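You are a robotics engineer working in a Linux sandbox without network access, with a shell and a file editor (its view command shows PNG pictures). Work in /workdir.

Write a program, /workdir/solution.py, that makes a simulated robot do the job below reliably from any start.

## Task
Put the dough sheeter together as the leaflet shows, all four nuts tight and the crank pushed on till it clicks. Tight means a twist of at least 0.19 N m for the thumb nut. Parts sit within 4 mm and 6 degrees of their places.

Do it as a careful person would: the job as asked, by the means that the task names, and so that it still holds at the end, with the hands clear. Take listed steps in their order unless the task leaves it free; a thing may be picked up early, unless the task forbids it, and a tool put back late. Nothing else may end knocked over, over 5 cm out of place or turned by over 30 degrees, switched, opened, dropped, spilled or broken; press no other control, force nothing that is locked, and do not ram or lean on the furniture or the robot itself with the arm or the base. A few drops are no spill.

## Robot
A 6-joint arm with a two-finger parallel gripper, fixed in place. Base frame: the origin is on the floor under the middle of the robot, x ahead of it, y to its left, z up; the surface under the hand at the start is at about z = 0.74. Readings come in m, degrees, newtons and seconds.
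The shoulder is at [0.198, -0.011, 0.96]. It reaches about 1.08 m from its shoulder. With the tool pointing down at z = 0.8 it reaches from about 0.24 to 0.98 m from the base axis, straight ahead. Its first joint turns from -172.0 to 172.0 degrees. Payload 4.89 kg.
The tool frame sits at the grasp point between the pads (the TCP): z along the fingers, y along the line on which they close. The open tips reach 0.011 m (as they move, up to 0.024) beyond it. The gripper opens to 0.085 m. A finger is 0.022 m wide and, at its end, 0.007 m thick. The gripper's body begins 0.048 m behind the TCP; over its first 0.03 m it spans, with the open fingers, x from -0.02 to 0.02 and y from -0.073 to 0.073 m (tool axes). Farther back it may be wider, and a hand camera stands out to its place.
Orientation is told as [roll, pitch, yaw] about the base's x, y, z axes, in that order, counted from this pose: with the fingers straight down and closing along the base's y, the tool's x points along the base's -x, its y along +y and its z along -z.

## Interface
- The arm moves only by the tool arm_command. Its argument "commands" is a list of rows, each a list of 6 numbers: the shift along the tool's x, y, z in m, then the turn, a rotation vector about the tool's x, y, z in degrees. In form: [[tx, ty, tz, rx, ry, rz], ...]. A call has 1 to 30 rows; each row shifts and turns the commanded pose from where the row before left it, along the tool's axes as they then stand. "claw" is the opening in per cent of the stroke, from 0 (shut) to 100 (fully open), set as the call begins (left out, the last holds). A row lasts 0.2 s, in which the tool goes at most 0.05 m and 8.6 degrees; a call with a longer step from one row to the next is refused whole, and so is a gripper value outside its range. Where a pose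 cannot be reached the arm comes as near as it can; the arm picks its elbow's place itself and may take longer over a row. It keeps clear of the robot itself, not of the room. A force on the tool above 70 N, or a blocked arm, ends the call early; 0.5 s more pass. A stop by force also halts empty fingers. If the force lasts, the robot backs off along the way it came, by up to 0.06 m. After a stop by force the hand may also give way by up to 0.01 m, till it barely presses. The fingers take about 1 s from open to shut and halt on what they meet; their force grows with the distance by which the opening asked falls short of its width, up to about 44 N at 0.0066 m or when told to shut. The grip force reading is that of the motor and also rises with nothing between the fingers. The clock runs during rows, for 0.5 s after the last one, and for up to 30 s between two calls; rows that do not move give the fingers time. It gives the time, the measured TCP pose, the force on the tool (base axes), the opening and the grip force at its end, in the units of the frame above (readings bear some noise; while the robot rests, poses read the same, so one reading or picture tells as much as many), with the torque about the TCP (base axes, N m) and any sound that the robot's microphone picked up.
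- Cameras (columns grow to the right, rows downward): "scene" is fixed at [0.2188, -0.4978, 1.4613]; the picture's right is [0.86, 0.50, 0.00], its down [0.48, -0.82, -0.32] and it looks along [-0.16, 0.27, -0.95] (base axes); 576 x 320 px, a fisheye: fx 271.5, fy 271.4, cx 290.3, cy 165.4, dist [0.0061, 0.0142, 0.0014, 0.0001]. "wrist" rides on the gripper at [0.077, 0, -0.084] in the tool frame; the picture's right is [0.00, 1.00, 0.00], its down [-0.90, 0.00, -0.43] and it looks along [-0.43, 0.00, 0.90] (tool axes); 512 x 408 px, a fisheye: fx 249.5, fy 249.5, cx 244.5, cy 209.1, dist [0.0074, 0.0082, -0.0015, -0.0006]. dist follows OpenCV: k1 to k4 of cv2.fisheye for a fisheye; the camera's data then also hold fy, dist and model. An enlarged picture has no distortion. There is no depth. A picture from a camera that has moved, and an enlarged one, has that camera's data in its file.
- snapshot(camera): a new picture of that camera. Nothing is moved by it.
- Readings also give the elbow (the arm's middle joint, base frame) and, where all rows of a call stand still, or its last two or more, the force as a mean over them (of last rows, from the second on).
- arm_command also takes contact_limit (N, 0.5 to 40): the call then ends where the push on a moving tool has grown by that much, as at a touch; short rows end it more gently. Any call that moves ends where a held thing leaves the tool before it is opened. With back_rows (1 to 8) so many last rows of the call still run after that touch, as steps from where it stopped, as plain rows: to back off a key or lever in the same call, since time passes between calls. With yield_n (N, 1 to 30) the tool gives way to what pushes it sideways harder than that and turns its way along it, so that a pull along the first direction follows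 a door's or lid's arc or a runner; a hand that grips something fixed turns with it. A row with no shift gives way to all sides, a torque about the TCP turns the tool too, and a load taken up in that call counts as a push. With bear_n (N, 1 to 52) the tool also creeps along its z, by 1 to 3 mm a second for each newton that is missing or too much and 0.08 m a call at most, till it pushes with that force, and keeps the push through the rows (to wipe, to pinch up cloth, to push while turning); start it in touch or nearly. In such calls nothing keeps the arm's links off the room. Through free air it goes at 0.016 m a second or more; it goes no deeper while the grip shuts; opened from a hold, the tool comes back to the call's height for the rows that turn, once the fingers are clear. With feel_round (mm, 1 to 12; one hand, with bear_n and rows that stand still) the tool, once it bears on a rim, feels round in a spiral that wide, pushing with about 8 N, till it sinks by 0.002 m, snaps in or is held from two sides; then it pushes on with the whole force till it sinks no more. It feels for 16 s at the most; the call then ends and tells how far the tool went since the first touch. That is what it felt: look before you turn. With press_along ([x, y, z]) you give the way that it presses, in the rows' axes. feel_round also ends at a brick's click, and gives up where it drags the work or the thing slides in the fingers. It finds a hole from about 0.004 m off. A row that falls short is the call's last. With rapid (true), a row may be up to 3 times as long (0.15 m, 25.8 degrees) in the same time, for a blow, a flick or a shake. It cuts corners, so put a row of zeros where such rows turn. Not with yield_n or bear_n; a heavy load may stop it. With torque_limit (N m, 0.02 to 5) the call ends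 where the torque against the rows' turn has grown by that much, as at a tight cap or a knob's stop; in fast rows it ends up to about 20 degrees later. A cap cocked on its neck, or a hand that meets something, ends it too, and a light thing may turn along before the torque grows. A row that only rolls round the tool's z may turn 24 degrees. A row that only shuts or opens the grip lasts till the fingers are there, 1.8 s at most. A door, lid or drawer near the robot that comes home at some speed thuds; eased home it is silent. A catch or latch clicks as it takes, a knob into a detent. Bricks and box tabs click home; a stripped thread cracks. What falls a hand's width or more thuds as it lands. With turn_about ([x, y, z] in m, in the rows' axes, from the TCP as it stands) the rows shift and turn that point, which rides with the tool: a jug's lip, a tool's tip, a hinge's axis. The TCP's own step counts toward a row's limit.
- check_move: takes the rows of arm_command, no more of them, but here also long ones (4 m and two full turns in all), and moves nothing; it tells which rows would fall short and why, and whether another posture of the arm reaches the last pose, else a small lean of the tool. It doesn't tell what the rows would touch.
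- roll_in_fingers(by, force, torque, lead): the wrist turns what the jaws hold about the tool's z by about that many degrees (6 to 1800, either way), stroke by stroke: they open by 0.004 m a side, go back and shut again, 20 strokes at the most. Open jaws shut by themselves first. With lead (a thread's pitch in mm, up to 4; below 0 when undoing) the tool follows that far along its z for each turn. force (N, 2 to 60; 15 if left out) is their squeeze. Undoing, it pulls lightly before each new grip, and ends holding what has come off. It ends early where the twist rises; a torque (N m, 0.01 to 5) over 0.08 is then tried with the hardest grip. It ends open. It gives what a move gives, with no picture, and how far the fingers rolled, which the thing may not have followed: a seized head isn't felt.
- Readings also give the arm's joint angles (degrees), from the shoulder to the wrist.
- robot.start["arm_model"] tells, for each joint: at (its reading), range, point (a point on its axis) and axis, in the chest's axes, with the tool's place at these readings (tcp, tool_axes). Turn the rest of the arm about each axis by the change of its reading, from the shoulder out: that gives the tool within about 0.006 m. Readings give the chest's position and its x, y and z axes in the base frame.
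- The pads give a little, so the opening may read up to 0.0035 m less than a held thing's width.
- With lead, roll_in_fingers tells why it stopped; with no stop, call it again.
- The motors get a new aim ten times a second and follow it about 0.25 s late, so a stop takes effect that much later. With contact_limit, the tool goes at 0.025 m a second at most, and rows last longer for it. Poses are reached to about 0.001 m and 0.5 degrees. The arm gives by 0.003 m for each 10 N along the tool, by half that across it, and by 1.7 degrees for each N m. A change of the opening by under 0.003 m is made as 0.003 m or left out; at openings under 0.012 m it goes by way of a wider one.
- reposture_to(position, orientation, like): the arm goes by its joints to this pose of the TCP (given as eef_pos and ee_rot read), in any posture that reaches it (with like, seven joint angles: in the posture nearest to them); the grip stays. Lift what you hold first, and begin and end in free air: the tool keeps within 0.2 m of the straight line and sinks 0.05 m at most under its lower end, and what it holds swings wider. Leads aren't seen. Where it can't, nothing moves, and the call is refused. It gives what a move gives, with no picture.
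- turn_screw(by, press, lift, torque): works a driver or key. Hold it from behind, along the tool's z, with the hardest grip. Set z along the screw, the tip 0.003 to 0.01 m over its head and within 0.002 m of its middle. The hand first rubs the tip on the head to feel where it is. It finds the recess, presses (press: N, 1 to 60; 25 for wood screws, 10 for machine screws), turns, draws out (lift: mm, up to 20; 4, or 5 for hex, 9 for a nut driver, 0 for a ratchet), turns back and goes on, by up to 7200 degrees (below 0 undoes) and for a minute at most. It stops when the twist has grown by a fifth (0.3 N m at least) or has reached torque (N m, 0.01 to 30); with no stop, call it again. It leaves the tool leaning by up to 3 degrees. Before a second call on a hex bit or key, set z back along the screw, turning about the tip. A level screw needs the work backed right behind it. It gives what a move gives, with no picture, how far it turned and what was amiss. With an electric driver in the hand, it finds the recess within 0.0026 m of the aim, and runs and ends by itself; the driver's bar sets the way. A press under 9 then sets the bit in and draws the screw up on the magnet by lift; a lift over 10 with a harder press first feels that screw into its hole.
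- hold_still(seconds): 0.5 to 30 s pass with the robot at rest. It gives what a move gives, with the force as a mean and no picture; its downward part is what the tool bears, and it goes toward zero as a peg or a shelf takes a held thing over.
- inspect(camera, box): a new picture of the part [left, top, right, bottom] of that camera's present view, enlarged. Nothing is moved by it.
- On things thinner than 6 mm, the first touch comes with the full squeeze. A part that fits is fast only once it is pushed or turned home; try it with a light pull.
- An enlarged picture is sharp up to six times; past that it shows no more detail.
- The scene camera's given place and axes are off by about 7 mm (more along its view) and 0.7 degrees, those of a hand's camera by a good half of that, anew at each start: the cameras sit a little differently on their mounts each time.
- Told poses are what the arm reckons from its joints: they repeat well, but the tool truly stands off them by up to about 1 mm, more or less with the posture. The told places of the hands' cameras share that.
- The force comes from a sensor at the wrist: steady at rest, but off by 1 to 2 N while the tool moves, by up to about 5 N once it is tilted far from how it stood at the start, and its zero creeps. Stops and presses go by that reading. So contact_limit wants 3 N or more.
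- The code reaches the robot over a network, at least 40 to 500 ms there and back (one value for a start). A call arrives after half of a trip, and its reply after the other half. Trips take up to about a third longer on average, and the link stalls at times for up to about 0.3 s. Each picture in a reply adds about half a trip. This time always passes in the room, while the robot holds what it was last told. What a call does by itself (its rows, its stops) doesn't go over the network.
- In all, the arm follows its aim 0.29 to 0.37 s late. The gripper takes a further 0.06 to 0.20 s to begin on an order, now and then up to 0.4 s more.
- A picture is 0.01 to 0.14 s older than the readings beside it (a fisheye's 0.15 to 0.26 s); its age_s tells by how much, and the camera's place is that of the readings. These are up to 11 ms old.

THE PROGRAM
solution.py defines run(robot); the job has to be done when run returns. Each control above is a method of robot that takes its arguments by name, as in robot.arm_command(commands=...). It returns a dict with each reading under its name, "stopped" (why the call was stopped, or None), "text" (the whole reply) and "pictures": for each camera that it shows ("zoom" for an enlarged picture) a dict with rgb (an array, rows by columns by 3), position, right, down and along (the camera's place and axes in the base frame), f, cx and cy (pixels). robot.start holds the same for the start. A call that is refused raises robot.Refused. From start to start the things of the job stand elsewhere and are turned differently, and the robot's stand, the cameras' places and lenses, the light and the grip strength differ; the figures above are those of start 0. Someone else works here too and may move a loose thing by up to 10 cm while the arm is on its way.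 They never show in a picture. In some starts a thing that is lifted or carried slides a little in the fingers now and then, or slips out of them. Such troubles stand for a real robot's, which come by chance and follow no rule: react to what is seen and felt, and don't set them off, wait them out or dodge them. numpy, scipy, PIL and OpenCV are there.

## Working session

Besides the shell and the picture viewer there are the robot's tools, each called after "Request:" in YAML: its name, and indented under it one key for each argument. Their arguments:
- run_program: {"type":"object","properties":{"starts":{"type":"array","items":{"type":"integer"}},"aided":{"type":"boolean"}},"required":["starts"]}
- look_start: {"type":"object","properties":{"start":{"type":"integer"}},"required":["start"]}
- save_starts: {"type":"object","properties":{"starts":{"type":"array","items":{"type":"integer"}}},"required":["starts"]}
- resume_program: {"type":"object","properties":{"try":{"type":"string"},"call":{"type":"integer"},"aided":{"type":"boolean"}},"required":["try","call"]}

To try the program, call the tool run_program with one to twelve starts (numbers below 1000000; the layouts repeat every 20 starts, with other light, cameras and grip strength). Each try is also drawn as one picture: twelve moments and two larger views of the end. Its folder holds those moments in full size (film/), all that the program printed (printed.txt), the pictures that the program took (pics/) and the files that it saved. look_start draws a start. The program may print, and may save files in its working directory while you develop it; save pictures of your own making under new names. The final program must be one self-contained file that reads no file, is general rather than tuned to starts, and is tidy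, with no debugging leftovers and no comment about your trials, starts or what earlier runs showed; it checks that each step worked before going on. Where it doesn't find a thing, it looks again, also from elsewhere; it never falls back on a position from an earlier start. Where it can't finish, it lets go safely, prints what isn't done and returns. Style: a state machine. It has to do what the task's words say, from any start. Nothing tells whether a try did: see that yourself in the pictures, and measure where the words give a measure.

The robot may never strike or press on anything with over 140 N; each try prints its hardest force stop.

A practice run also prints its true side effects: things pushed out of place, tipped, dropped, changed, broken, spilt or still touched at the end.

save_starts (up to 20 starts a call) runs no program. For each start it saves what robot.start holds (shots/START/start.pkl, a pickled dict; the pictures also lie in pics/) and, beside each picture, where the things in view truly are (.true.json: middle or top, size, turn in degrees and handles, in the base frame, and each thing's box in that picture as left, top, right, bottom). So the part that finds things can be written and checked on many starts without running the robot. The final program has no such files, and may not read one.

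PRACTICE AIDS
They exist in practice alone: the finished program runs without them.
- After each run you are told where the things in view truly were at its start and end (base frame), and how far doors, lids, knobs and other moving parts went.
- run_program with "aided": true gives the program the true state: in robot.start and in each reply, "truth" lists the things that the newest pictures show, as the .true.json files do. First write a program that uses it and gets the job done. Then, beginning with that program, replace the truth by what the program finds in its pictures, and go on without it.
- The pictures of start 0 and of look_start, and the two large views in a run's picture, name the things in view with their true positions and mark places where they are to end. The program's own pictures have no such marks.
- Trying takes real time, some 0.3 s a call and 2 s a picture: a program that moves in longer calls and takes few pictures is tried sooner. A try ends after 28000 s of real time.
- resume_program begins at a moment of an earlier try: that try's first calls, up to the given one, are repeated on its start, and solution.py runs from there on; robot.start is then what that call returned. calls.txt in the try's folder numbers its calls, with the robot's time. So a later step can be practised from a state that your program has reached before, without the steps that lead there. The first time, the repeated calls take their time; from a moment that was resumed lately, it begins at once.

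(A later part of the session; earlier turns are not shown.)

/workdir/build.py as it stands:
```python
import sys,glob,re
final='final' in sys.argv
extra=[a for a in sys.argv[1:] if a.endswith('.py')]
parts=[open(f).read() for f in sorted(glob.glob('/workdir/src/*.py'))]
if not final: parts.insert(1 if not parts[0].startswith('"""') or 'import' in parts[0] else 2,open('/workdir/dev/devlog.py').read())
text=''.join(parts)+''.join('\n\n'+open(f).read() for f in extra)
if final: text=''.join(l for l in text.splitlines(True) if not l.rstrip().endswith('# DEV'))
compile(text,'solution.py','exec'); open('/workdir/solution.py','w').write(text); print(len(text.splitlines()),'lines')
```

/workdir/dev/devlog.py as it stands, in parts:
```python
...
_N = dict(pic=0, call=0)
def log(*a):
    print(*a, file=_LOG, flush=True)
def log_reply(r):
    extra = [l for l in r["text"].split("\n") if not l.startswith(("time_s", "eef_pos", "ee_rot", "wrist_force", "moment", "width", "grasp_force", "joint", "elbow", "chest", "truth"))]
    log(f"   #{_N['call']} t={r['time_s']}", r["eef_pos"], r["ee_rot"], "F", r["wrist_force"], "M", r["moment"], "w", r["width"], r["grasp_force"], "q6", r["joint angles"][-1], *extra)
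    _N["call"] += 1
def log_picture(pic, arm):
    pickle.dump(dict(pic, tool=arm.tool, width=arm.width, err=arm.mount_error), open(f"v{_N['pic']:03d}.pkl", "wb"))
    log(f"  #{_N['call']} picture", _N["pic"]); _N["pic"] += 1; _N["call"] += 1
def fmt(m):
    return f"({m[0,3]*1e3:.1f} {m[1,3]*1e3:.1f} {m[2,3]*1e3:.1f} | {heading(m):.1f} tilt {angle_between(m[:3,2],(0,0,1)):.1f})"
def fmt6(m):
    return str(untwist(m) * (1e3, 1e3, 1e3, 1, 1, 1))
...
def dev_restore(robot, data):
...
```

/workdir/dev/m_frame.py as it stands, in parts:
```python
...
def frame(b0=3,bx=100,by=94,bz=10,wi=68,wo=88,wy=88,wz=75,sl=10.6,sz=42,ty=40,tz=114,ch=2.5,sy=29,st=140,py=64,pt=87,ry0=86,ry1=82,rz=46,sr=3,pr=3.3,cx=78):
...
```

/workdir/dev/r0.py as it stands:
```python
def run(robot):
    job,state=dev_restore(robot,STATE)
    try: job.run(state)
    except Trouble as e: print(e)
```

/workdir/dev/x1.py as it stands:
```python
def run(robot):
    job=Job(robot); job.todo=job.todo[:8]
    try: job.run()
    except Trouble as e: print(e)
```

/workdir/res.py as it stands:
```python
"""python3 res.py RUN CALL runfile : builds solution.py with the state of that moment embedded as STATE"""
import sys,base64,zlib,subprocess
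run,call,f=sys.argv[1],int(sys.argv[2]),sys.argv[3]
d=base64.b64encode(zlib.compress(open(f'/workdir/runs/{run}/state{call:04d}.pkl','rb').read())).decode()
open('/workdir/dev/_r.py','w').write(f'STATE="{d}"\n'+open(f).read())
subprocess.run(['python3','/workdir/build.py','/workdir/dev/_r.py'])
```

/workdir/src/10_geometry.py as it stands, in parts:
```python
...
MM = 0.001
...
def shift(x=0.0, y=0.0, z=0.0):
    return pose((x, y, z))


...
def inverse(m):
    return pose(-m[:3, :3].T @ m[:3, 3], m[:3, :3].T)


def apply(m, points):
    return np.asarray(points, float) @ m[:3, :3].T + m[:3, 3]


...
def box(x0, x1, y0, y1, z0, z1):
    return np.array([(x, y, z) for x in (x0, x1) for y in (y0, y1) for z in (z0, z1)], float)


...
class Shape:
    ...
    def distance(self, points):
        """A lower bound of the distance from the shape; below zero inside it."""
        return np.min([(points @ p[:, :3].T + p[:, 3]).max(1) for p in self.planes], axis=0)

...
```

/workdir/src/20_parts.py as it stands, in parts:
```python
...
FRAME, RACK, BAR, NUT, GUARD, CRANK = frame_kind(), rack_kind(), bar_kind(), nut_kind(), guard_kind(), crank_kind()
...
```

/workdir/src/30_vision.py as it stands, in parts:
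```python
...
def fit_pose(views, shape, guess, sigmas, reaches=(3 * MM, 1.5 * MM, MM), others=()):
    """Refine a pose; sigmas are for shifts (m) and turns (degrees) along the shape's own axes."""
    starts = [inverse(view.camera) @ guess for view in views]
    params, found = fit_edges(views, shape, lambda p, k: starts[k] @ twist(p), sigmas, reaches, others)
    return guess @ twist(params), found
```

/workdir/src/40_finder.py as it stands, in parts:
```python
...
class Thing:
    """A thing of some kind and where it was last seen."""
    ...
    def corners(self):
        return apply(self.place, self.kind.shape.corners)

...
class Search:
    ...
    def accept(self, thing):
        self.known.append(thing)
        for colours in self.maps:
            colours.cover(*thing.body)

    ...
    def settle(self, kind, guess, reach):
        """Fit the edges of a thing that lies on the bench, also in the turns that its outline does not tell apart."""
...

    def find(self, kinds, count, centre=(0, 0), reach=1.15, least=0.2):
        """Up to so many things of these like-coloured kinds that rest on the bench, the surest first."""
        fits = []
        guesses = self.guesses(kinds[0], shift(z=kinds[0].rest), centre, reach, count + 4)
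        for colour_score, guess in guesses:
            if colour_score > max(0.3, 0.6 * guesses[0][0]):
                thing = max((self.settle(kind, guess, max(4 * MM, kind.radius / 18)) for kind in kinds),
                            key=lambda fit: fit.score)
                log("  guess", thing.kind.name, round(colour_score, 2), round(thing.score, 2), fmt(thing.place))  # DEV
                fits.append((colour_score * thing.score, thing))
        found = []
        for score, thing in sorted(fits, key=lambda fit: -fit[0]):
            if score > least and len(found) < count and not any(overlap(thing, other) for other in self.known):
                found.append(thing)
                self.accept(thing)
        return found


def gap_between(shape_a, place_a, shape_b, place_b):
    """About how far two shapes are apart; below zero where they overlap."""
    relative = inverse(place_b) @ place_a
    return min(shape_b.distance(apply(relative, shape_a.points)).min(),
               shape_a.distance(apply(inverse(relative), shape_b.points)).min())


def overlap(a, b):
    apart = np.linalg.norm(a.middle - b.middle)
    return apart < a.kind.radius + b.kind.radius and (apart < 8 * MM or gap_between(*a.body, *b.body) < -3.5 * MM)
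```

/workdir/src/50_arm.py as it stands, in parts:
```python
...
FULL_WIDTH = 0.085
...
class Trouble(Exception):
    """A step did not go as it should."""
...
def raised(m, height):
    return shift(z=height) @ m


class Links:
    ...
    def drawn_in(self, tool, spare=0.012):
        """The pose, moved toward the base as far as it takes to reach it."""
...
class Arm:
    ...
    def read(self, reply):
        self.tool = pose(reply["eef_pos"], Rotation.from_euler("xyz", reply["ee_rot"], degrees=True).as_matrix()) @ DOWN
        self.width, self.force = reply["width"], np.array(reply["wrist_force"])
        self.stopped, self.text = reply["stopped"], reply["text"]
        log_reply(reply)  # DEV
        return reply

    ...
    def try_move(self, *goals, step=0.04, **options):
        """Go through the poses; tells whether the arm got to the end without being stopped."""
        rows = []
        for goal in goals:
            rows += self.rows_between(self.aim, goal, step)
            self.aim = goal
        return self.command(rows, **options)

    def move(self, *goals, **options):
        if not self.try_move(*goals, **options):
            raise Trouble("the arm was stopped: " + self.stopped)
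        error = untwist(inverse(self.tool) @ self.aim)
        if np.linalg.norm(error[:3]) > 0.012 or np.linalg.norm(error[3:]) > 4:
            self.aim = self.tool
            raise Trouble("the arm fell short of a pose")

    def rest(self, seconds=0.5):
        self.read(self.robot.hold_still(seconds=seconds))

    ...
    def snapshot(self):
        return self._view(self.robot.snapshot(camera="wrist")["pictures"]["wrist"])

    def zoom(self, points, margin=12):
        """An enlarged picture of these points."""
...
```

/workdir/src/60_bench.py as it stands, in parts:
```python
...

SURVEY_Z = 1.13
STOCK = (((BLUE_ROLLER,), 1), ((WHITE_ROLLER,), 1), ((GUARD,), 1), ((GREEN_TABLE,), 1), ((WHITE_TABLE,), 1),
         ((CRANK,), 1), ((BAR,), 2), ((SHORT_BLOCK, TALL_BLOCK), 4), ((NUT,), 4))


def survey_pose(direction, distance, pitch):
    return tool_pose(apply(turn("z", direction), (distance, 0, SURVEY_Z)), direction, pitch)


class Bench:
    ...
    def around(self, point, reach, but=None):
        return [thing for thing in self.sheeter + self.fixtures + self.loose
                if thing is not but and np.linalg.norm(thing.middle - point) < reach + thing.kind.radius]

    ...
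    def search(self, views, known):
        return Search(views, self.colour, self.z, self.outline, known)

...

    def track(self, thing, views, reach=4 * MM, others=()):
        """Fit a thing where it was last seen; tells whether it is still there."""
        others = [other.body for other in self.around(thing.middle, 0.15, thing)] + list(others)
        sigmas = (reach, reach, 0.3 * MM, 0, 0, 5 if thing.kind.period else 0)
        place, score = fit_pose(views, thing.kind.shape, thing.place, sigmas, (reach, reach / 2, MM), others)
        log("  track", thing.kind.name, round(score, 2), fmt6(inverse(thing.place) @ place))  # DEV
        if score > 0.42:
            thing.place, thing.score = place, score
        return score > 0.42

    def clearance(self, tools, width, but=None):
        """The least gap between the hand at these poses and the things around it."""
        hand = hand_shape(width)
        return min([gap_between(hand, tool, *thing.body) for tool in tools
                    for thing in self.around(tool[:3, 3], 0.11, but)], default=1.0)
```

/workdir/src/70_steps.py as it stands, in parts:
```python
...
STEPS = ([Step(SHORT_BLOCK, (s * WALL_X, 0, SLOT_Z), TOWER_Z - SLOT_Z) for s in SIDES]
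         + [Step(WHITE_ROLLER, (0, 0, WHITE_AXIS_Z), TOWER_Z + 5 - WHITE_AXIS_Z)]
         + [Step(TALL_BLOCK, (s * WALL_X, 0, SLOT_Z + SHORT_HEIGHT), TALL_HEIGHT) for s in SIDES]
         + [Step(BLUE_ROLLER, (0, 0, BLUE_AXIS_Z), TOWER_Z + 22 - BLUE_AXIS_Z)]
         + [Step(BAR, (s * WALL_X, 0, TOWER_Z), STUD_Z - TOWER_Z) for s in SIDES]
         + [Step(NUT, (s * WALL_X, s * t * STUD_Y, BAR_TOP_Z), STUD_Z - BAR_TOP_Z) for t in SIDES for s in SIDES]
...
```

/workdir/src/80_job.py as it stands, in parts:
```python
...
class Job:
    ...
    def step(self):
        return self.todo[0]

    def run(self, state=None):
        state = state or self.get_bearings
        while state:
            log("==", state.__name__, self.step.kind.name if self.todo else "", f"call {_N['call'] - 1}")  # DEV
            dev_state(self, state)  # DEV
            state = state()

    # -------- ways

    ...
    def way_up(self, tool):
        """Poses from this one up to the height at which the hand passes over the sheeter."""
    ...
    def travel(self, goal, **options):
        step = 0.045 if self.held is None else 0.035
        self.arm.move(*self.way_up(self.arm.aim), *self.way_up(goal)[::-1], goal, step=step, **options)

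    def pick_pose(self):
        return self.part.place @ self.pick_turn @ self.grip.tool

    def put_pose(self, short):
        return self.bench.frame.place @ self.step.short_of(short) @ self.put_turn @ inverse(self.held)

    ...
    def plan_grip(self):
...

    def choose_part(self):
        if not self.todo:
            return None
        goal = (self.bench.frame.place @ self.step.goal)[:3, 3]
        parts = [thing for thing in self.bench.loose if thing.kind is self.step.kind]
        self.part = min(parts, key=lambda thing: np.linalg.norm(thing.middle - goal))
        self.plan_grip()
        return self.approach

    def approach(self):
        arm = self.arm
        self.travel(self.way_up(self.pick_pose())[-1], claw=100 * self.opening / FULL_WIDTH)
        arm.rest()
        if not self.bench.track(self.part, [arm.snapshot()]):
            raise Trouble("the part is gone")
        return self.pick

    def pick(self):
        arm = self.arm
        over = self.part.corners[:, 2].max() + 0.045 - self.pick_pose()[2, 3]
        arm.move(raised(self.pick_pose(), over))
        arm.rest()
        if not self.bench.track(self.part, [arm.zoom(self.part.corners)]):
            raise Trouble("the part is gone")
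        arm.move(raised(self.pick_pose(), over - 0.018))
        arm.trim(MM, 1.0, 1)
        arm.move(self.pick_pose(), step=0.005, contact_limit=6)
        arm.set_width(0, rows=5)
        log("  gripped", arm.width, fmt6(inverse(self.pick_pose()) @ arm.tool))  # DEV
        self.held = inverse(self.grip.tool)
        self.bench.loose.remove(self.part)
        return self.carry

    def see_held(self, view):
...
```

View /workdir/pics/m.png

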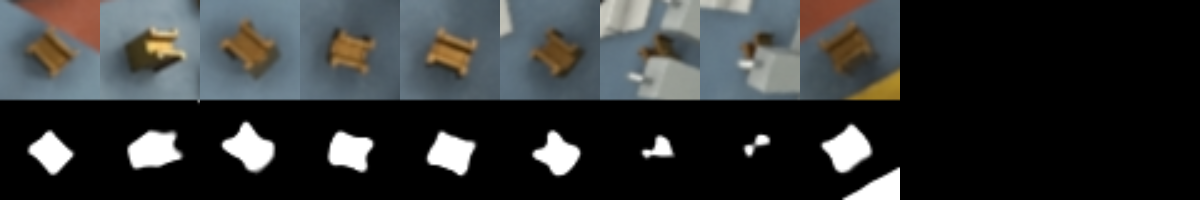

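```bash
cd /workdir; python3 - <<'E'
s=open('src/60_bench.py').read()
a=s.index("    def track(self"); b=s.index("    def clearance")
s=s[:a]+'''    def track(self, thing, view, reach=4 * MM):
        """Fit a loose thing where it was last seen, as each kind that it may be; tells whether it is still there."""
        others = [other.body for other in self.around(thing.middle, 0.15, thing)]
        sigmas = (reach, reach, 0.3 * MM, 0, 0, 8 if thing.kind.period else 0)
        fits = [Thing(kind, *fit_pose([view], kind.shape, thing.place, sigmas, (reach, reach / 2, MM), others))
                for kind in alike(thing.kind)]
        best = max(fits, key=lambda fit: fit.score)
        log("  track", *[f"{fit.kind.name} {fit.score:.2f} {fmt6(inverse(thing.place) @ fit.place)}" for fit in fits])  # DEV
        if best.score > SURE:
            thing.kind, thing.place, thing.score = best.kind, best.place, best.score
        return best.score > SURE

    def seek(self, thing, views, reach=0.17):
        """Look for a loose thing around the place where it was last seen."""
        known = [other for other in self.sheeter + self.fixtures + self.loose if other is not thing]
        found = self.search(views, known).find(alike(thing.kind), 1, thing.middle, reach)
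        if found:
            thing.kind, thing.place, thing.score = found[0].kind, found[0].place, found[0].score
        return bool(found)

'''+s[b:]
s=s.replace('''def survey_pose(''','''def alike(kind):
    """The kinds that are hard to tell from this one at a distance."""
    return next(kinds for kinds, _ in STOCK if kind in kinds)


def survey_pose(''')
s=s.replace("SURVEY_Z = 1.13\n","SURVEY_Z = 1.13\nSURE = 0.55\n")
open('src/60_bench.py','w').write(s)
s=open('src/80_job.py').read()
a=s.index("    def choose_part"); b=s.index("        arm.move(raised(self.pick_pose(), over - 0.018))")
s=s[:a]+'''    def choose_part(self):
        if not self.todo:
            return None
        kind, goal = self.step.kind, (self.bench.frame.place @ self.step.goal)[:3, 3]
        parts = [thing for thing in self.bench.loose if thing.kind in alike(kind)]
        self.part = min(parts, key=lambda thing: (thing.kind is not kind, np.linalg.norm(thing.middle - goal)))
        self.plan_grip()
        return self.approach

    def approach(self):
        arm = self.arm
        self.travel(self.way_up(self.pick_pose())[-1], claw=100 * self.opening / FULL_WIDTH)
        arm.rest()
        if not self.bench.track(self.part, arm.zoom(self.part.corners, 20)):
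            return self.look_around
        return self.pick if self.part.kind is self.step.kind else self.choose_part

    def look_around(self):
        arm = self.arm
        arm.move(*self.way_up(arm.aim), arm.links.drawn_in(raised(arm.aim, SURVEY_Z - 0.1 - arm.aim[2, 3])))
        arm.rest()
        if not self.bench.seek(self.part, [arm.snapshot()]):
            raise Trouble("the part is gone")
        return self.choose_part

    def pick(self):
        arm = self.arm
        over = self.part.corners[:, 2].max() + 0.045 - self.pick_pose()[2, 3]
        arm.move(raised(self.pick_pose(), over))
        arm.rest()
        if not self.bench.track(self.part, arm.zoom(self.part.corners)):
            return self.look_around
'''+s[b:]
open('src/80_job.py','w').write(s)
E
python3 build.py dev/x1.py
```

```text
1293 lines
```

Request:
run_program:
  starts: [19]

```text
start 19: the program ran to its end; ended at 140 s after 96 calls; force stops 0; side effects: sh tall1 is still touched; picture: runs/013_start19/film.png
truly, at the start (base frame, m): sheeter frame middle [0.434, -0.428, 0.811], turned -133.0 degrees; short bearing block middle [0.449, -0.08, 0.752], turned 29.0 degrees; tall bearing block middle [0.392, -0.191, 0.763], turned -150.0 degrees; clamp bar middle [0.632, -0.248, 0.751], turned -30.0 degrees; short bearing block middle [0.303, -0.554, 0.752], turned 4.0 degrees; tall bearing block middle [0.051, -0.491, 0.763], turned 50.0 degrees; clamp bar middle [0.248, -0.411, 0.751], turned 114.0 degrees; white roller middle [0.601, -0.178, 0.771], turned -50.0 degrees; blue roller middle [0.542, -0.117, 0.771], turned -50.0 degrees; green dough table middle [0.804, -0.242, 0.753], turned -108.0 degrees; white dough table middle [0.171, -0.619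, 0.753], turned 57.0 degrees; finger guard middle [0.088, -0.541, 0.756], turned -135.0 degrees; thumb nut middle [0.377, -0.582, 0.749], turned 118.0 degrees; thumb nut middle [0.493, -0.569, 0.749], turned -123.0 degrees; thumb nut middle [0.396, -0.638, 0.749], turned -161.0 degrees; thumb nut middle [0.145, -0.399, 0.749], turned -121.0 degrees
truly, at the end (base frame, m): sheeter frame middle [0.434, -0.428, 0.811], turned -133.0 degrees; short bearing block middle [0.449, -0.08, 0.752], turned 29.0 degrees; tall bearing block middle [0.392, -0.191, 0.763], turned -150.0 degrees; clamp bar middle [0.632, -0.248, 0.751], turned -30.0 degrees; short bearing block middle [0.487, -0.371, 0.797], turned 47.0 degrees; tall bearing block middle [0.381, -0.486, 0.809], turned 47.0 degrees; clamp bar middle [0.248, -0.411, 0.751], turned 114.0 degrees; white roller middle [0.601, -0.178, 0.771], turned -50.0 degrees; blue roller middle [0.542, -0.117, 0.771], turned -50.0 degrees; green dough table middle [0.804, -0.242, 0.753], turned -108.0 degrees; white dough table middle [0.171, -0.619, 0.753], turned 57.0 degrees; finger guard middle [0.088, -0.541, 0.756], turned -135.0 degrees; thumb nut middle [0.377, -0.582, 0.749], turned 118.0 degrees; thumb nut middle [0.493, -0.569, 0.749], turned -123.0 degrees; thumb nut middle [0.396, -0.638, 0.749], turned -161.0 degrees; thumb nut middle [0.145, -0.399, 0.749], turned -121.0 degrees
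stuck
```

```bash
cd /workdir; sed -n '105,$p' runs/013_start19/log.txt | grep -v "^  cmd" | cut -c1-190 | grep -v "^   #.*[0-9]$" 
```

```text
== choose_part short block call 39
  grip 7.9 0.046 2.8
== approach short block call 39
   #41 t=63.9 [0.3032, -0.5548, 0.9487] [0.1, 0.1, -86.7] F [0.3, 0.3, -0.2] M [-0.03, 0.03, 0.01] w 0.0465 0.1 q6 7.6 mean force: [0.29, 0.17, -0.08]
  #42 picture 16
  track short block 0.95 [ 0.38 -0.15  0.07  0.    0.    0.78] tall block 0.35 [ 0.43 -1.12 -0.06  0.    0.    0.95]
== pick short block call 42
   #44 t=67.0 [0.3035, -0.5555, 0.8086] [-0.1, 0.0, -85.7] F [-0.1, 0.0, 0.7] M [-0.01, 0.01, -0.01] w 0.0465 0.0 q6 6.7 mean force: [-0.07, 0.0, 0.66]
  #45 picture 17
  track short block 0.92 [-0.4  -0.08 -0.01  0.    0.    0.43] tall block 0.45 [-0.27 -0.19  0.06  0.    0.    1.52]
  trim [ 0.85 -0.44  0.14 -0.1  -0.   -0.1 ]
   #48 t=72.3 [0.3036, -0.5551, 0.7758] [-0.1, 0.0, -85.7] F [0.2, 0.0, 0.4] M [0.0, 0.01, 0.01] w 0.028 38.7 q6 6.7 mean force: [0.11, -0.02, 0.65]
  gripped 0.028 [-0.66  0.55 -0.24  0.1   0.    0.1 ]
== carry short block call 48
   #50 t=75.1 [0.3034, -0.5548, 0.7954] [-0.1, 0.0, -85.7] F [0.2, -0.3, -1.3] M [0.05, 0.05, -0.01] w 0.028 38.9 q6 6.7 mean force: [0.11, -0.16, -1.17]
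  #51 picture 18
  held 0.83 [-0.02  0.04  1.35 -0.12 -0.71  0.2 ]
== align short block call 52
   #53 t=81.2 [0.487, -0.372, 0.8992] [0.1, 0.8, -42.7] F [0.0, 0.0, -0.5] M [0.01, 0.0, 0.01] w 0.028 39.0 q6 -12.0 mean force: [0.01, -0.09, -0.38]
  #54 picture 19
  #55 picture 20
  held 0.81 [ 0.17  0.01 -0.12 -0.08 -0.37 -0.07]
  frame 0.71 [ 0.24 -0.06 -0.24 -0.02 -0.06 -0.19]
  trim [-0.22  0.5   0.18  0.15 -0.1   0.36]
== insert short block call 56
  at [-0.07  0.89 -0.11 -0.    0.06  0.36] [-1.6  2.7  7.6]
== release short block call 57
   #58 t=89.4 [0.4882, -0.3725, 0.8213] [-0.2, 1.2, -42.7] F [-0.1, 0.2, 0.8] M [-0.05, -0.01, 0.01] w 0.0344 0.1 q6 -11.8 mean force: [-0.21, 0.32, 0.95]
   #60 t=93.0 [0.4876, -0.3729, 0.9494] [-0.2, 1.2, -42.7] F [-0.1, 0.1, -0.2] M [-0.02, -0.01, -0.03] w 0.0344 0.0 q6 -11.9 mean force: [-0.07, 0.31, -0.28]
  #61 picture 21
  placed 0.98 [ 0.01 -0.24  1.08  0.09  0.24  0.66]
== choose_part short block call 61
  grip 7.3 0.046 2.6
== approach short block call 61
   #63 t=97.5 [0.0468, -0.4909, 0.9493] [0.3, -0.1, -38.2] F [0.4, 0.0, 0.4] M [-0.01, 0.08, -0.01] w 0.0465 0.1 q6 -69.2 mean force: [0.44, 0.0, 0.23]
  #64 picture 22
  track short block 0.38 [ 1.54  0.76  0.01  0.    0.   -0.18] tall block 0.40 [ 1.12  0.18 -0.01  0.    0.    4.06]
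== look_around short block call 64
   #66 t=100.4 [0.0467, -0.4911, 1.03] [0.3, -0.1, -38.2] F [-0.2, -0.2, -0.1] M [0.01, -0.01, -0.01] w 0.0465 0.1 q6 -69.2 mean force: [-0.14, -0.11, -0.19]
  #67 picture 23
  guess short block 0.56 0.58 (55.8 -494.3 739.6 | -138.0 tilt 0.0)
== choose_part short block call 67
  grip 7.4 0.046 2.6
== approach short block call 67
   #69 t=103.3 [0.056, -0.4958, 0.9484] [0.1, -0.1, -47.9] F [-0.1, -0.2, 0.7] M [0.01, -0.01, 0.01] w 0.0465 0.0 q6 -58.3 mean force: [-0.14, -0.15, 0.55]
  #70 picture 24
  track short block 0.39 [-0.08 -0.26 -0.04  0.    0.    4.7 ] tall block 0.43 [0.26 0.22 0.05 0.   0.   7.22]
== look_around short block call 70
   #72 t=106.2 [0.056, -0.4961, 1.0301] [0.1, -0.1, -47.9] F [0.1, -0.4, -0.3] M [0.05, 0.03, -0.01] w 0.0465 0.1 q6 -58.3 mean force: [0.03, -0.39, -0.16]
  #73 picture 25
  guess short block 0.58 0.62 (55.2 -494.9 739.6 | -130.6 tilt 0.0)
== choose_part short block call 73
  grip 7.3 0.046 2.6
== approach short block call 73
   #75 t=109.1 [0.0559, -0.4966, 0.9489] [-0.1, -0.2, -40.4] F [0.2, 0.1, 0.2] M [-0.01, 0.03, 0.0] w 0.0465 0.0 q6 -65.8 mean force: [0.17, 0.12, 0.36]
  #76 picture 26
  track short block 0.57 [ 0.92 -0.56 -0.13  0.    0.    0.84] tall block 0.45 [-0.62  0.29  0.05  0.    0.   -0.08]
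== pick short block call 76
   #78 t=112.2 [0.0547, -0.4971, 0.8089] [0.0, -0.1, -39.9] F [0.1, -0.4, 0.6] M [0.06, 0.02, 0.02] w 0.0465 0.1 q6 -66.4 mean force: [0.01, -0.35, 0.55]
  #79 picture 27
  track short block 0.47 [-1.27 -1.01  0.01  0.    0.    4.7 ] tall block 0.61 [-1.28 -1.9  -0.02  0.    0.    1.01]
  trim [ 1.85  1.09  0.74 -0.    0.1  -0.07]
   #81 t=114.5 [0.0535, -0.4937, 0.7901] [0.0, -0.1, -38.8] F [0.7, -0.3, 0.4] M [0.05, 0.1, 0.01] w 0.0465 0.0 q6 -67.8 mean force: [0.35, -0.23, 0.19]
   #83 t=118.8 [0.053, -0.493, 0.7748] [0.0, -0.1, -38.8] F [-0.1, -0.1, 0.8] M [0.01, 0.01, 0.0] w 0.028 38.9 q6 -67.9 mean force: [0.05, -0.19, 0.72]
  gripped 0.028 [ 0.42 -0.34  0.55  0.   -0.1   0.07]
== carry short block call 83
   #85 t=121.6 [0.0531, -0.4928, 0.7951] [0.0, -0.1, -38.8] F [0.0, -0.2, -2.7] M [0.06, 0.02, -0.04] w 0.028 38.9 q6 -67.9 mean force: [0.05, -0.2, -2.62]
  #86 picture 28
  held 0.47 [ 2.53 -0.25 -2.38  0.14  2.63  0.05]
== align short block call 87
   #88 t=128.0 [0.3817, -0.4851, 0.8953] [0.3, -2.5, -42.8] F [0.0, 0.0, -1.9] M [0.0, 0.01, 0.0] w 0.028 39.3 q6 -27.5 mean force: [0.08, 0.1, -1.73]
  #89 picture 29
  #90 picture 30
  held 0.46 [ 0.66  0.65 -1.34 -0.2   1.36 -0.18]
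  frame 0.77 [-0.25 -0.02  0.24  0.01  0.12  0.32]
  trim [-0.89 -0.61 -0.37  0.11 -0.09  0.2 ]
   #92 t=130.5 [0.3817, -0.487, 0.8911] [0.0, -3.9, -42.8] F [0.3, 0.0, -2.1] M [0.0, 0.06, 0.0] w 0.028 38.4 q6 -27.8 mean force: [0.25, -0.01, -1.98]
== insert short block call 92
   #93 t=135.6 [0.3818, -0.4866, 0.8208] [0.1, -3.8, -42.8] F [0.8, -0.2, 0.1] M [0.0, 0.08, 0.01] w 0.028 38.3 q6 -27.7 stopped in row 22: the force on the tool changed by as much as was as
  at [-0.29 -0.69  3.98 -0.19  0.09  0.21] [ 0.8 -0.2  0.1]
   #94 t=137.0 [0.3819, -0.4866, 0.8208] [0.0, -3.9, -42.8] F [0.5, -0.4, 0.4] M [-0.01, 0.08, 0.0] w 0.028 38.7 q6 -27.7 stopped in row 4: the force on the tool changed by as much as was as
  at [-0.3  -0.56  3.97 -0.09 -0.01  0.2 ] [ 0.5 -0.4  0.4]
   #95 t=138.3 [0.3819, -0.4867, 0.8208] [0.1, -3.9, -42.8] F [0.5, 0.3, 1.3] M [0.02, 0.1, -0.01] w 0.028 39.0 q6 -27.7 stopped in row 4: the force on the tool changed by as much as was ask
  at [-0.28 -0.49  3.97 -0.09  0.09  0.21] [0.5 0.3 1.3]
   #96 t=139.7 [0.3819, -0.4867, 0.8208] [0.1, -3.9, -42.8] F [0.5, 0.0, 1.9] M [0.08, 0.04, 0.0] w 0.028 38.5 q6 -27.8 stopped in row 4: the force on the tool changed by as much as was aske
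  at [-0.28 -0.49  3.97 -0.09  0.09  0.21] [0.5 0.  1.9]
```

```bash
cd /workdir; python3 - <<'E'
s=open('src/40_finder.py').read()
a=s.index("    def find(self, kinds"); b=s.index("def gap_between")
s=s[:a]+'''    def candidates(self, kinds, count, centre, reach):
        """Things of these kinds that the pictures suggest, each with its worth, the best first."""
        fits = []
        for kind in kinds:
            guesses = self.guesses(kind, shift(z=kind.rest), centre, reach, count)
            for colour_score, guess in guesses:
                if colour_score > max(0.3, 0.6 * guesses[0][0]):
                    thing = self.settle(kind, guess, max(4 * MM, kind.radius / 18))
                    log("  guess", thing.kind.name, round(colour_score, 2), round(thing.score, 2), fmt(thing.place))  # DEV
                    fits.append((colour_score * thing.score, thing))
        return sorted(fits, key=lambda fit: -fit[0])

    def find(self, kinds, count, centre=(0, 0), reach=1.15, least=0.2):
        """Up to so many things of these like-coloured kinds that rest on the bench, the surest first."""
        found = []
        for worth, thing in self.candidates(kinds, count + 4, centre, reach):
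            if worth > least and len(found) < count and not any(overlap(thing, other) for other in self.known):
                found.append(thing)
                self.accept(thing)
        return found


'''+s[b:]
open('src/40_finder.py','w').write(s)
s=open('src/60_bench.py').read()
a=s.index("    def track(self"); b=s.index("    def clearance")
s=s[:a]+'''    def all_but(self, thing):
        return [other for other in self.sheeter + self.fixtures + self.loose if other is not thing]

    def track(self, thing, view, reach=4 * MM):
        """Fit a loose thing in a close picture of where it was last seen; tells whether it is still there."""
        others = [other.body for other in self.around(thing.middle, 0.15, thing)]

        def fit(guess):
            sigmas = (reach, reach, 0.3 * MM, 0, 0, 8 if guess.kind.period else 0)
            return Thing(guess.kind, *fit_pose([view], guess.kind.shape, guess.place, sigmas,
                                               (reach, reach / 2, MM), others))

        fits = [fit(thing)]
        if fits[0].score < SURE:
            search = self.search([view], self.all_but(thing))
            fits += [fit(guess) for _, guess in search.candidates(alike(thing.kind), 2, thing.middle, 0.04)]
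        best = max(fits, key=lambda fit: fit.score)
        log("  track", *[f"{fit.kind.name} {fit.score:.2f} {fmt6(inverse(thing.place) @ fit.place)}" for fit in fits])  # DEV
        if best.score > LIKELY:
            thing.kind, thing.place, thing.score = best.kind, best.place, best.score
        return best.score > LIKELY

    def seek(self, thing, views, reach=0.17):
        """Look for a loose thing around the place where it was last seen."""
        found = self.search(views, self.all_but(thing)).find(alike(thing.kind), 1, thing.middle, reach)
        if found:
            thing.kind, thing.place, thing.score = found[0].kind, found[0].place, found[0].score
        return bool(found)

'''+s[b:]
s=s.replace("SURE = 0.55\n","SURE, LIKELY = 0.75, 0.55\n")
open('src/60_bench.py','w').write(s)
E
cat > lg.sh <<'E'
#!/bin/bash
# lg.sh run [from-line] : condensed log
sed -n "${2:-1},\$p" /workdir/runs/$1/log.txt | grep -v "^  cmd\|picture [0-9]*$\|^  guess\|^  trim" | grep -v "^   #.*[0-9]$" | grep -v "^   #.*mean force: [^a-z]*$" | sed 's/stopped in row \([0-9]*\): the force on the tool changed.*/CONTACT row \1/' | cut -c1-${3:-200}
E
chmod +x lg.sh; python3 res.py 013_start19 61 dev/r0.py
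```

```text
1307 lines
```

Request:
resume_program:
  try: "013_start19"
  call: 61

```text
start 19: the program did not end by itself; ended at 26995 s after 36968 calls; force stops 0; side effects: none; picture: runs/014_start19/film.png
truly, at the start (base frame, m): sheeter frame middle [0.434, -0.428, 0.811], turned -133.0 degrees; short bearing block middle [0.449, -0.08, 0.752], turned 29.0 degrees; tall bearing block middle [0.392, -0.191, 0.763], turned -150.0 degrees; clamp bar middle [0.632, -0.248, 0.751], turned -30.0 degrees; short bearing block middle [0.303, -0.554, 0.752], turned 4.0 degrees; tall bearing block middle [0.051, -0.491, 0.763], turned 50.0 degrees; clamp bar middle [0.248, -0.411, 0.751], turned 114.0 degrees; white roller middle [0.601, -0.178, 0.771], turned -50.0 degrees; blue roller middle [0.542, -0.117, 0.771], turned -50.0 degrees; green dough table middle [0.804, -0.242, 0.753], turned -108.0 degrees; white dough table middle [0.171, -0.619, 0.753], turned 57.0 degrees; finger guard middle [0.088, -0.541, 0.756], turned -135.0 degrees; thumb nut middle [0.377, -0.582, 0.749], turned 118.0 degrees; thumb nut middle [0.493, -0.569, 0.749], turned -123.0 degrees; thumb nut middle [0.396, -0.638, 0.749], turned -161.0 degrees; thumb nut middle [0.145, -0.399, 0.749], turned -121.0 degrees
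truly, at the end (base frame, m): sheeter frame middle [0.434, -0.428, 0.811], turned -133.0 degrees; short bearing block middle [0.449, -0.08, 0.752], turned 29.0 degrees; tall bearing block middle [0.392, -0.191, 0.763], turned -150.0 degrees; clamp bar middle [0.632, -0.248, 0.751], turned -30.0 degrees; short bearing block middle [0.487, -0.371, 0.797], turned 47.0 degrees; tall bearing block middle [0.051, -0.491, 0.763], turned 50.0 degrees; clamp bar middle [0.248, -0.411, 0.751], turned 114.0 degrees; white roller middle [0.601, -0.178, 0.771], turned -50.0 degrees; blue roller middle [0.542, -0.117, 0.771], turned -50.0 degrees; green dough table middle [0.804, -0.242, 0.753], turned -108.0 degrees; white dough table middle [0.171, -0.619, 0.753], turned 57.0 degrees; finger guard middle [0.088, -0.541, 0.756], turned -135.0 degrees; thumb nut middle [0.377, -0.582, 0.749], turned 118.0 degrees; thumb nut middle [0.493, -0.569, 0.749], turned -123.0 degrees; thumb nut middle [0.396, -0.638, 0.749], turned -161.0 degrees; thumb nut middle [0.145, -0.399, 0.749], turned -121.0 degrees
```

```bash
cd /workdir; df -h /workdir | tail -1; du -sh runs/014_start19; ls runs/014_start19 | wc -l; ./lg.sh 014_start19 | head -40
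```

```text
/dev/vda        252G   15G   67G  18% /
12G	runs/014_start19
24652
== approach short block call 61
  track short block 0.39 [ 1.46  0.7   0.01  0.    0.   -0.18] tall block 0.90 [ 1.9  -4.8  -0.13  0.    0.   -1.48] short block 0.48 [ 1.43 -4.54  0.03  0.    0.   -1.44]
== choose_part short block call 64
  grip 7.9 0.046 2.6
== approach short block call 64
  track tall block 0.90 [ 1.4   0.1  -0.06  0.    0.   -1.4 ]
== choose_part short block call 67
  grip 7.9 0.046 2.6
== approach short block call 67
  track tall block 0.92 [ 0.01 -0.15  0.    0.    0.   -0.03]
== choose_part short block call 70
  grip 7.9 0.046 2.6
== approach short block call 70
  track tall block 0.92 [ 0.01  0.    0.    0.    0.   -0.  ]
== choose_part short block call 73
  grip 7.9 0.046 2.6
== approach short block call 73
  track tall block 0.92 [-0.02 -0.    0.    0.    0.    0.01]
== choose_part short block call 76
  grip 7.9 0.046 2.6
== approach short block call 76
  track tall block 0.92 [ 0.01  0.01  0.    0.    0.   -0.01]
== choose_part short block call 79
  grip 7.9 0.046 2.6
== approach short block call 79
  track tall block 0.92 [ 0.01 -0.01 -0.    0.    0.    0.  ]
== choose_part short block call 82
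  grip 7.9 0.046 2.6
== approach short block call 82
  track tall block 0.92 [-0.02  0.    0.    0.    0.   -0.  ]
== choose_part short block call 85
  grip 7.9 0.046 2.6
== approach short block call 85
  track tall block 0.92 [ 0.01  0.    0.01  0.    0.   -0.01]
== choose_part short block call 88
  grip 7.9 0.046 2.6
== approach short block call 88
  track tall block 0.92 [0.01 0.   0.   0.   0.   0.  ]
== choose_part short block call 91
  grip 7.9 0.046 2.6
```

```bash
cd /workdir; rm -rf runs/014_start19/{pics,v*.pkl,state*.pkl,log.txt}; du -sh runs/014_start19; grep -A18 "^stock" runs/013_start19/log.txt | grep block
python3 - <<'E'
s=open('dev/devlog.py').read()
s=s.replace('''    _N["call"] += 1
def log_picture''','''    _N["call"] += 1
    _guard()
class _Abort(BaseException): pass
_T0 = time.time()
def _guard():
    if _N["call"] > 1100 or _N["pic"] > 260 or time.time() - _T0 > 3000: raise _Abort("development limit")
def log_picture''')
s=s.replace('''_N["pic"] += 1; _N["call"] += 1''','''_N["pic"] += 1; _N["call"] += 1; _guard()''')
open('dev/devlog.py','w').write(s)
s=open('src/80_job.py').read()
s=s.replace('''        while state:
''','''        turns = 0
        while state:
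            left, turns = len(self.todo), turns + 1
            if turns > 20:
                raise Trouble("too many tries")
''').replace('''            state = state()
''','''            state = state()
            turns *= left == len(self.todo)
''')
s=s.replace('''        self.part = min(parts, key=lambda thing: (thing.kind is not kind, np.linalg.norm(thing.middle - goal)))
''','''        self.part = min(parts, key=lambda thing: (thing.kind is not kind and thing.score,
                                                  np.linalg.norm(thing.middle - goal)))
''')
open('src/80_job.py','w').write(s)
E
python3 res.py 013_start19 61 dev/r0.py; grep -n "_guard\|too many" solution.py
```

```text
5.3M	runs/014_start19
  tall block 0.64 (391.3 -191.4 739.6 | 31.8 tilt 0.0) 
  tall block 0.61 (449.1 -77.2 739.6 | 32.5 tilt 0.0) 
  short block 0.58 (303.0 -554.3 739.6 | 3.2 tilt 0.0) 
  short block 0.56 (46.4 -489.5 739.6 | 51.6 tilt 0.0) 
1318 lines
180:    _guard()
183:def _guard():
187:    log(f"  #{_N['call']} picture", _N["pic"]); _N["pic"] += 1; _N["call"] += 1; _guard()
1138:                raise Trouble("too many tries")
```

Request:
resume_program:
  try: "013_start19"
  call: 61

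```text
start 19: the program ran to its end; ended at 330 s after 160 calls; force stops 0; side effects: none; picture: runs/015_start19/film.png
truly, at the start (base frame, m): sheeter frame middle [0.434, -0.428, 0.811], turned -133.0 degrees; short bearing block middle [0.449, -0.08, 0.752], turned 29.0 degrees; tall bearing block middle [0.392, -0.191, 0.763], turned -150.0 degrees; clamp bar middle [0.632, -0.248, 0.751], turned -30.0 degrees; short bearing block middle [0.303, -0.554, 0.752], turned 4.0 degrees; tall bearing block middle [0.051, -0.491, 0.763], turned 50.0 degrees; clamp bar middle [0.248, -0.411, 0.751], turned 114.0 degrees; white roller middle [0.601, -0.178, 0.771], turned -50.0 degrees; blue roller middle [0.542, -0.117, 0.771], turned -50.0 degrees; green dough table middle [0.804, -0.242, 0.753], turned -108.0 degrees; white dough table middle [0.171, -0.619, 0.753], turned 57.0 degrees; finger guard middle [0.088, -0.541, 0.756], turned -135.0 degrees; thumb nut middle [0.377, -0.582, 0.749], turned 118.0 degrees; thumb nut middle [0.493, -0.569, 0.749], turned -123.0 degrees; thumb nut middle [0.396, -0.638, 0.749], turned -161.0 degrees; thumb nut middle [0.145, -0.399, 0.749], turned -121.0 degrees
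truly, at the end (base frame, m): sheeter frame middle [0.434, -0.428, 0.811], turned -133.0 degrees; tall bearing block middle [0.487, -0.371, 0.833], turned -133.0 degrees; clamp bar middle [0.488, -0.371, 0.868], turned -133.0 degrees; tall bearing block middle [0.381, -0.485, 0.833], turned 47.0 degrees; clamp bar middle [0.381, -0.485, 0.868], turned 47.0 degrees; white roller middle [0.437, -0.426, 0.802], turned -43.0 degrees; blue roller middle [0.431, -0.431, 0.849], turned -43.0 degrees; green dough table middle [0.804, -0.242, 0.753], turned -108.0 degrees; white dough table middle [0.171, -0.619, 0.753], turned 57.0 degrees; finger guard middle [0.088, -0.541, 0.756], turned -135.0 degrees; thumb nut middle [0.377, -0.582, 0.749], turned 118.0 degrees; thumb nut middle [0.493, -0.569, 0.749], turned -123.0 degrees; thumb nut middle [0.396, -0.638, 0.749], turned -161.0 degrees; thumb nut middle [0.145, -0.399, 0.749], turned -121.0 degrees; sheeter crank middle [0.327, -0.278, 0.751], turned -24.0 degrees; sheeter leaflet middle [0.635, -0.65, 0.873], turned -132.0 degrees
```

```bash
cd /workdir; ./lg.sh 015_start19 | grep -v "^== \(pick\|carry\|align\|insert\|release\|approach\)" | cut -c1-150
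```

```text
  track short block 0.39 [ 1.46  0.7   0.01  0.    0.   -0.18] tall block 0.90 [ 1.9  -4.8  -0.13  0.    0.   -1.48] short block 0.48 [ 1.43 -4.54  0.
== choose_part short block call 64
  grip 7.7 0.046 2.6
  track tall block 0.37 [-0.57 -1.09 -0.05  0.    0.   -3.18] short block 0.92 [-0.83 -2.43 -0.02  0.    0.   -3.3 ] tall block 0.49 [-2.09  5.   -0.0
  track short block 0.93 [-0.53  0.24  0.03  0.    0.    0.28]
  gripped 0.028 [-0.11 -0.7  -0.89  0.1   0.1  -0.19]
  held 0.82 [-0.4  -0.06  0.85 -0.   -1.23 -0.16]
  held 0.81 [-0.51  0.08  0.74 -0.16 -0.11  0.29]
  frame 0.79 [-0.35  0.14  0.2  -0.01  0.14  0.32]
  at [ 0.26  0.48 -0.16 -0.22 -0.03  0.04] [-0.8  1.2  7.2]
  placed 0.93 [ 0.32 -0.56  0.49  0.75 -0.06  0.35]
== choose_part white roller call 87
  grip 6.9 0.062 7.3
  grip 7.3 0.062 6.9
  track white roller 0.81 [-0.99  0.13  0.31  0.    0.    0.01]
  track white roller 0.73 [ 0.41 -0.12  0.37  0.    0.   -0.03] white roller 0.37 [19.86 -0.13  0.06  0.    0.    0.01]
  gripped 0.0431 [ 0.09 -0.46 -0.18 -0.3  -0.1  -0.18]
  held 0.64 [ 0.22 -0.12  0.11  0.01 -0.15  0.13]
  held 0.66 [-0.19 -0.08  0.33 -0.04 -0.42  0.09]
  frame 0.82 [ 0.04 -0.3   0.06 -0.12  0.14 -0.07]
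   #106 t=164.6 [0.4393, -0.4233, 0.8125] [-0.1, 0.1, 47.3] F [-0.2, -0.2, -2.2] M [0.0, 0.02, 0.0] w 0.0431 37.7 q6 -109.1 CONTACT row 19
  at [0.62 0.85 0.24 0.23 0.24 0.02] [-0.2 -0.2 -2.2]
  placed 0.7 [ 0.15  0.7  -0.13 -0.   -0.3   0.21]
== choose_part tall block call 110
  grip 7.9 0.046 6.9
  track tall block 0.89 [ 1.37  0.14 -0.09  0.    0.   -1.36]
  track tall block 0.90 [-0.35  0.17 -0.03  0.    0.    0.23]
  gripped 0.028 [ 0.79  0.2   0.89 -0.1  -0.1  -0.24]
  held 0.79 [-1.43  0.05 -0.51 -0.08 -0.57 -0.33]
  held 0.76 [ 0.25 -0.05 -0.22  0.28 -0.    0.12]
  frame 0.73 [ 0.05  0.12 -0.36  0.1  -0.07 -0.22]
  at [-0.19  0.47  0.27  0.24 -0.15  0.17] [0.9 0.8 9.8]
  placed 0.94 [ 0.18 -0.53  0.43  0.01 -1.06 -0.19]
== choose_part tall block call 132
  grip 7.3 0.046 6.7
  track tall block 0.93 [-0.08 -0.11 -0.02  0.    0.   -0.05]
  track tall block 0.93 [-0.28  0.34 -0.11  0.    0.   -0.03]
  gripped 0.028 [-0.23  0.04  0.75 -0.1   0.1  -0.03]
  held 0.79 [ 0.33 -0.08 -1.09 -0.27 -1.27 -0.35]
  held 0.76 [-0.24  0.05  0.35  0.02  0.46  0.12]
  frame 0.84 [-0.34 -0.01  0.3   0.02 -0.05  0.32]
   #150 t=229.9 [0.3816, -0.4858, 0.8619] [0.0, 0.6, -42.8] F [-0.7, 0.5, 1.0] M [-0.01, -0.02, 0.0] w 0.028 39.2 q6 -26.9 CONTACT row 16
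  at [-0.14  0.71  0.32  0.26  0.15  0.27] [-0.7  0.5  1. ]
  placed 0.94 [ 0.08  0.66  0.02  0.03 -0.41  0.01]
== choose_part blue roller call 154
  grip 6.9 0.062 7.3
  grip 7.3 0.062 6.9
  track blue roller 0.79 [-1.15  0.24  0.11  0.    0.    0.1 ]
  track blue roller 0.76 [ 0.31 -0.03 -0.15  0.    0.   -0.04]
  gripped 0.0431 [-0.05 -0.04  0.8   0.2   0.2   0.17]
  held 0.69 [ 0.24 -0.28 -0.98 -0.02 -0.72 -0.07]
  held 0.68 [-0.05  0.08  0.05  0.07 -0.03 -0.07]
  frame 0.81 [ 0.08 -0.24  0.11 -0.09  0.1  -0.13]
  at [ 0.36  0.43 -0.11 -0.01  0.05  0.11] [-1.1  1.   7.5]
  placed 0.72 [ 0.35  0.17 -1.32 -0.1   1.24  0.19]
== choose_part clamp bar call 176
  grip 7.9 0.085 3.7
  track clamp bar 0.89 [-0.63 -0.86 -0.13  0.    0.    0.16]
  track clamp bar 0.91 [ 0.42  0.22 -0.01  0.    0.    0.02]
  gripped 0.0801 [ 0.15 -0.46  0.52  0.1   0.    0.19]
  held 0.78 [-0.27 -0.08 -0.53 -0.15  0.18 -0.09]
  held 0.76 [-0.15 -0.04  0.3   0.08 -0.54  0.11]
  frame 0.67 [ 0.26  0.14 -0.26  0.06 -0.18 -0.03]
   #195 t=294.9 [0.4877, -0.3716, 0.8717] [-0.4, 0.2, -133.0] F [-0.2, 0.0, 1.2] M [-0.01, -0.02, 0.01] w 0.0801 38.7 q6 78.2 CONTACT row 11
  at [ 0.28  0.55  0.45 -0.24 -0.18 -0.01] [-0.2  0.   1.2]
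  placed 0.93 [ 0.06  0.54  0.01  0.11 -0.23  0.03]
== choose_part clamp bar call 199
  grip 7.8 0.085 3.8
  track clamp bar 0.89 [-0.54 -0.9  -0.11  0.    0.   -0.64]
  track clamp bar 0.92 [ 0.05  0.52 -0.15  0.    0.   -0.  ]
  gripped 0.0801 [ 0.04  0.25 -0.   -0.   -0.1  -0.24]
  held 0.78 [ 0.24 -0.08 -0.21 -0.08 -0.22  0.11]
  held 0.77 [-0.36 -0.05  0.49 -0.1  -0.17 -0.1 ]
  frame 0.73 [-0.28 -0.13  0.06 -0.09  0.03  0.08]
   #217 t=325.4 [0.381, -0.4854, 0.872] [0.0, 0.0, -132.8] F [0.1, -0.4, 1.0] M [0.03, 0.05, 0.03] w 0.0801 38.3 q6 63.0 CONTACT row 11
  at [ 0.25  0.07  0.27  0.34 -0.43  0.11] [ 0.1 -0.4  1. ]
  placed 0.92 [ 0.12  0.5  -0.07  0.18 -0.18 -0.06]
== choose_part  call 221
```

View /workdir/runs/015_start19/film.png

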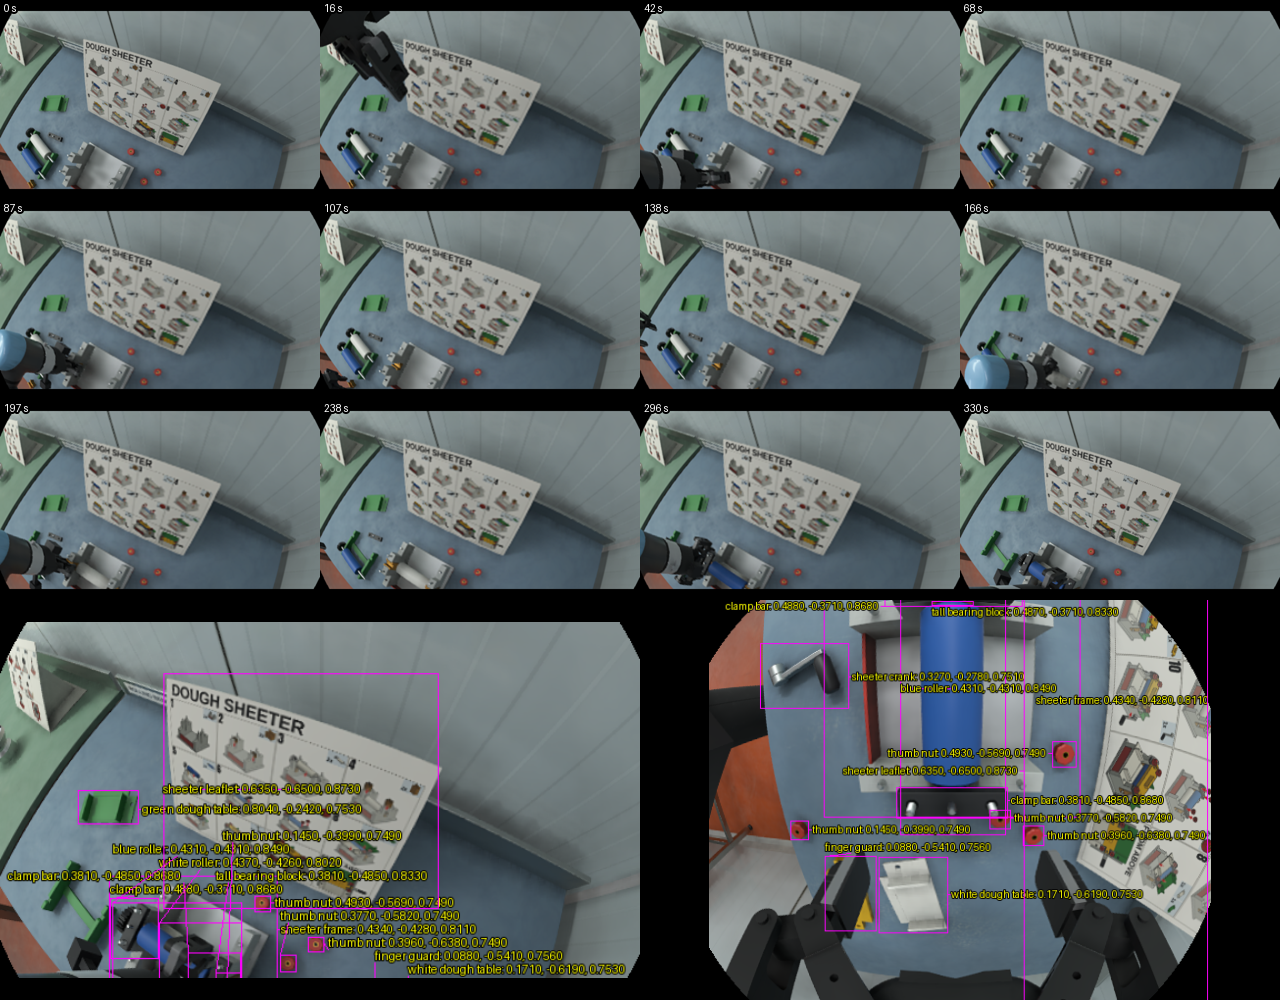

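```bash
cd /workdir; rm -f runs/0{09,10,11,12}_*/state*.pkl; cat > dev/r1.py <<'E'
def run(robot):
    job,state=dev_restore(robot,STATE); job.todo=STEPS[8:9]; arm=job.arm
    def see():
        arm.rest(); goal=job.bench.frame.place@job.step.goal
        v=arm.zoom(apply(goal,box(-.03,.03,-.03,.03,0,.035)))
        best=max((fit_pose([v],NUT.shape,raised(goal,h*MM),(.3*MM,.3*MM,3*MM,0,0,0),others=[t.body for t in job.bench.sheeter]) for h in (0,4,8,12)),key=lambda f:f[1])
        log("  nut",round(best[1],2),fmt6(inverse(goal)@best[0]),"tool",fmt6(inverse(goal)@arm.tool@job.held))
    def insert():
        arm.try_move(job.put_pose(-0.004), step=0.002, contact_limit=6, yield_n=2)
        log("  at", fmt6(inverse(job.bench.frame.place @ job.step.goal @ job.put_turn) @ arm.tool @ job.held), arm.force)
        see()
        for i in range(3):
            arm.read(robot.roll_in_fingers(by=360,lead=1.0,torque=0.3)); arm.aim=arm.tool
            see()
    job.insert=insert
    try: job.run(job.choose_part)
    except Trouble as e: print(e)
E
python3 res.py 015_start19 221 dev/r1.py; tail -2 runs/015_start19/calls.txt
```

```text
1331 lines
220 329.9 s hold_still
221 330.0 s inspect
```

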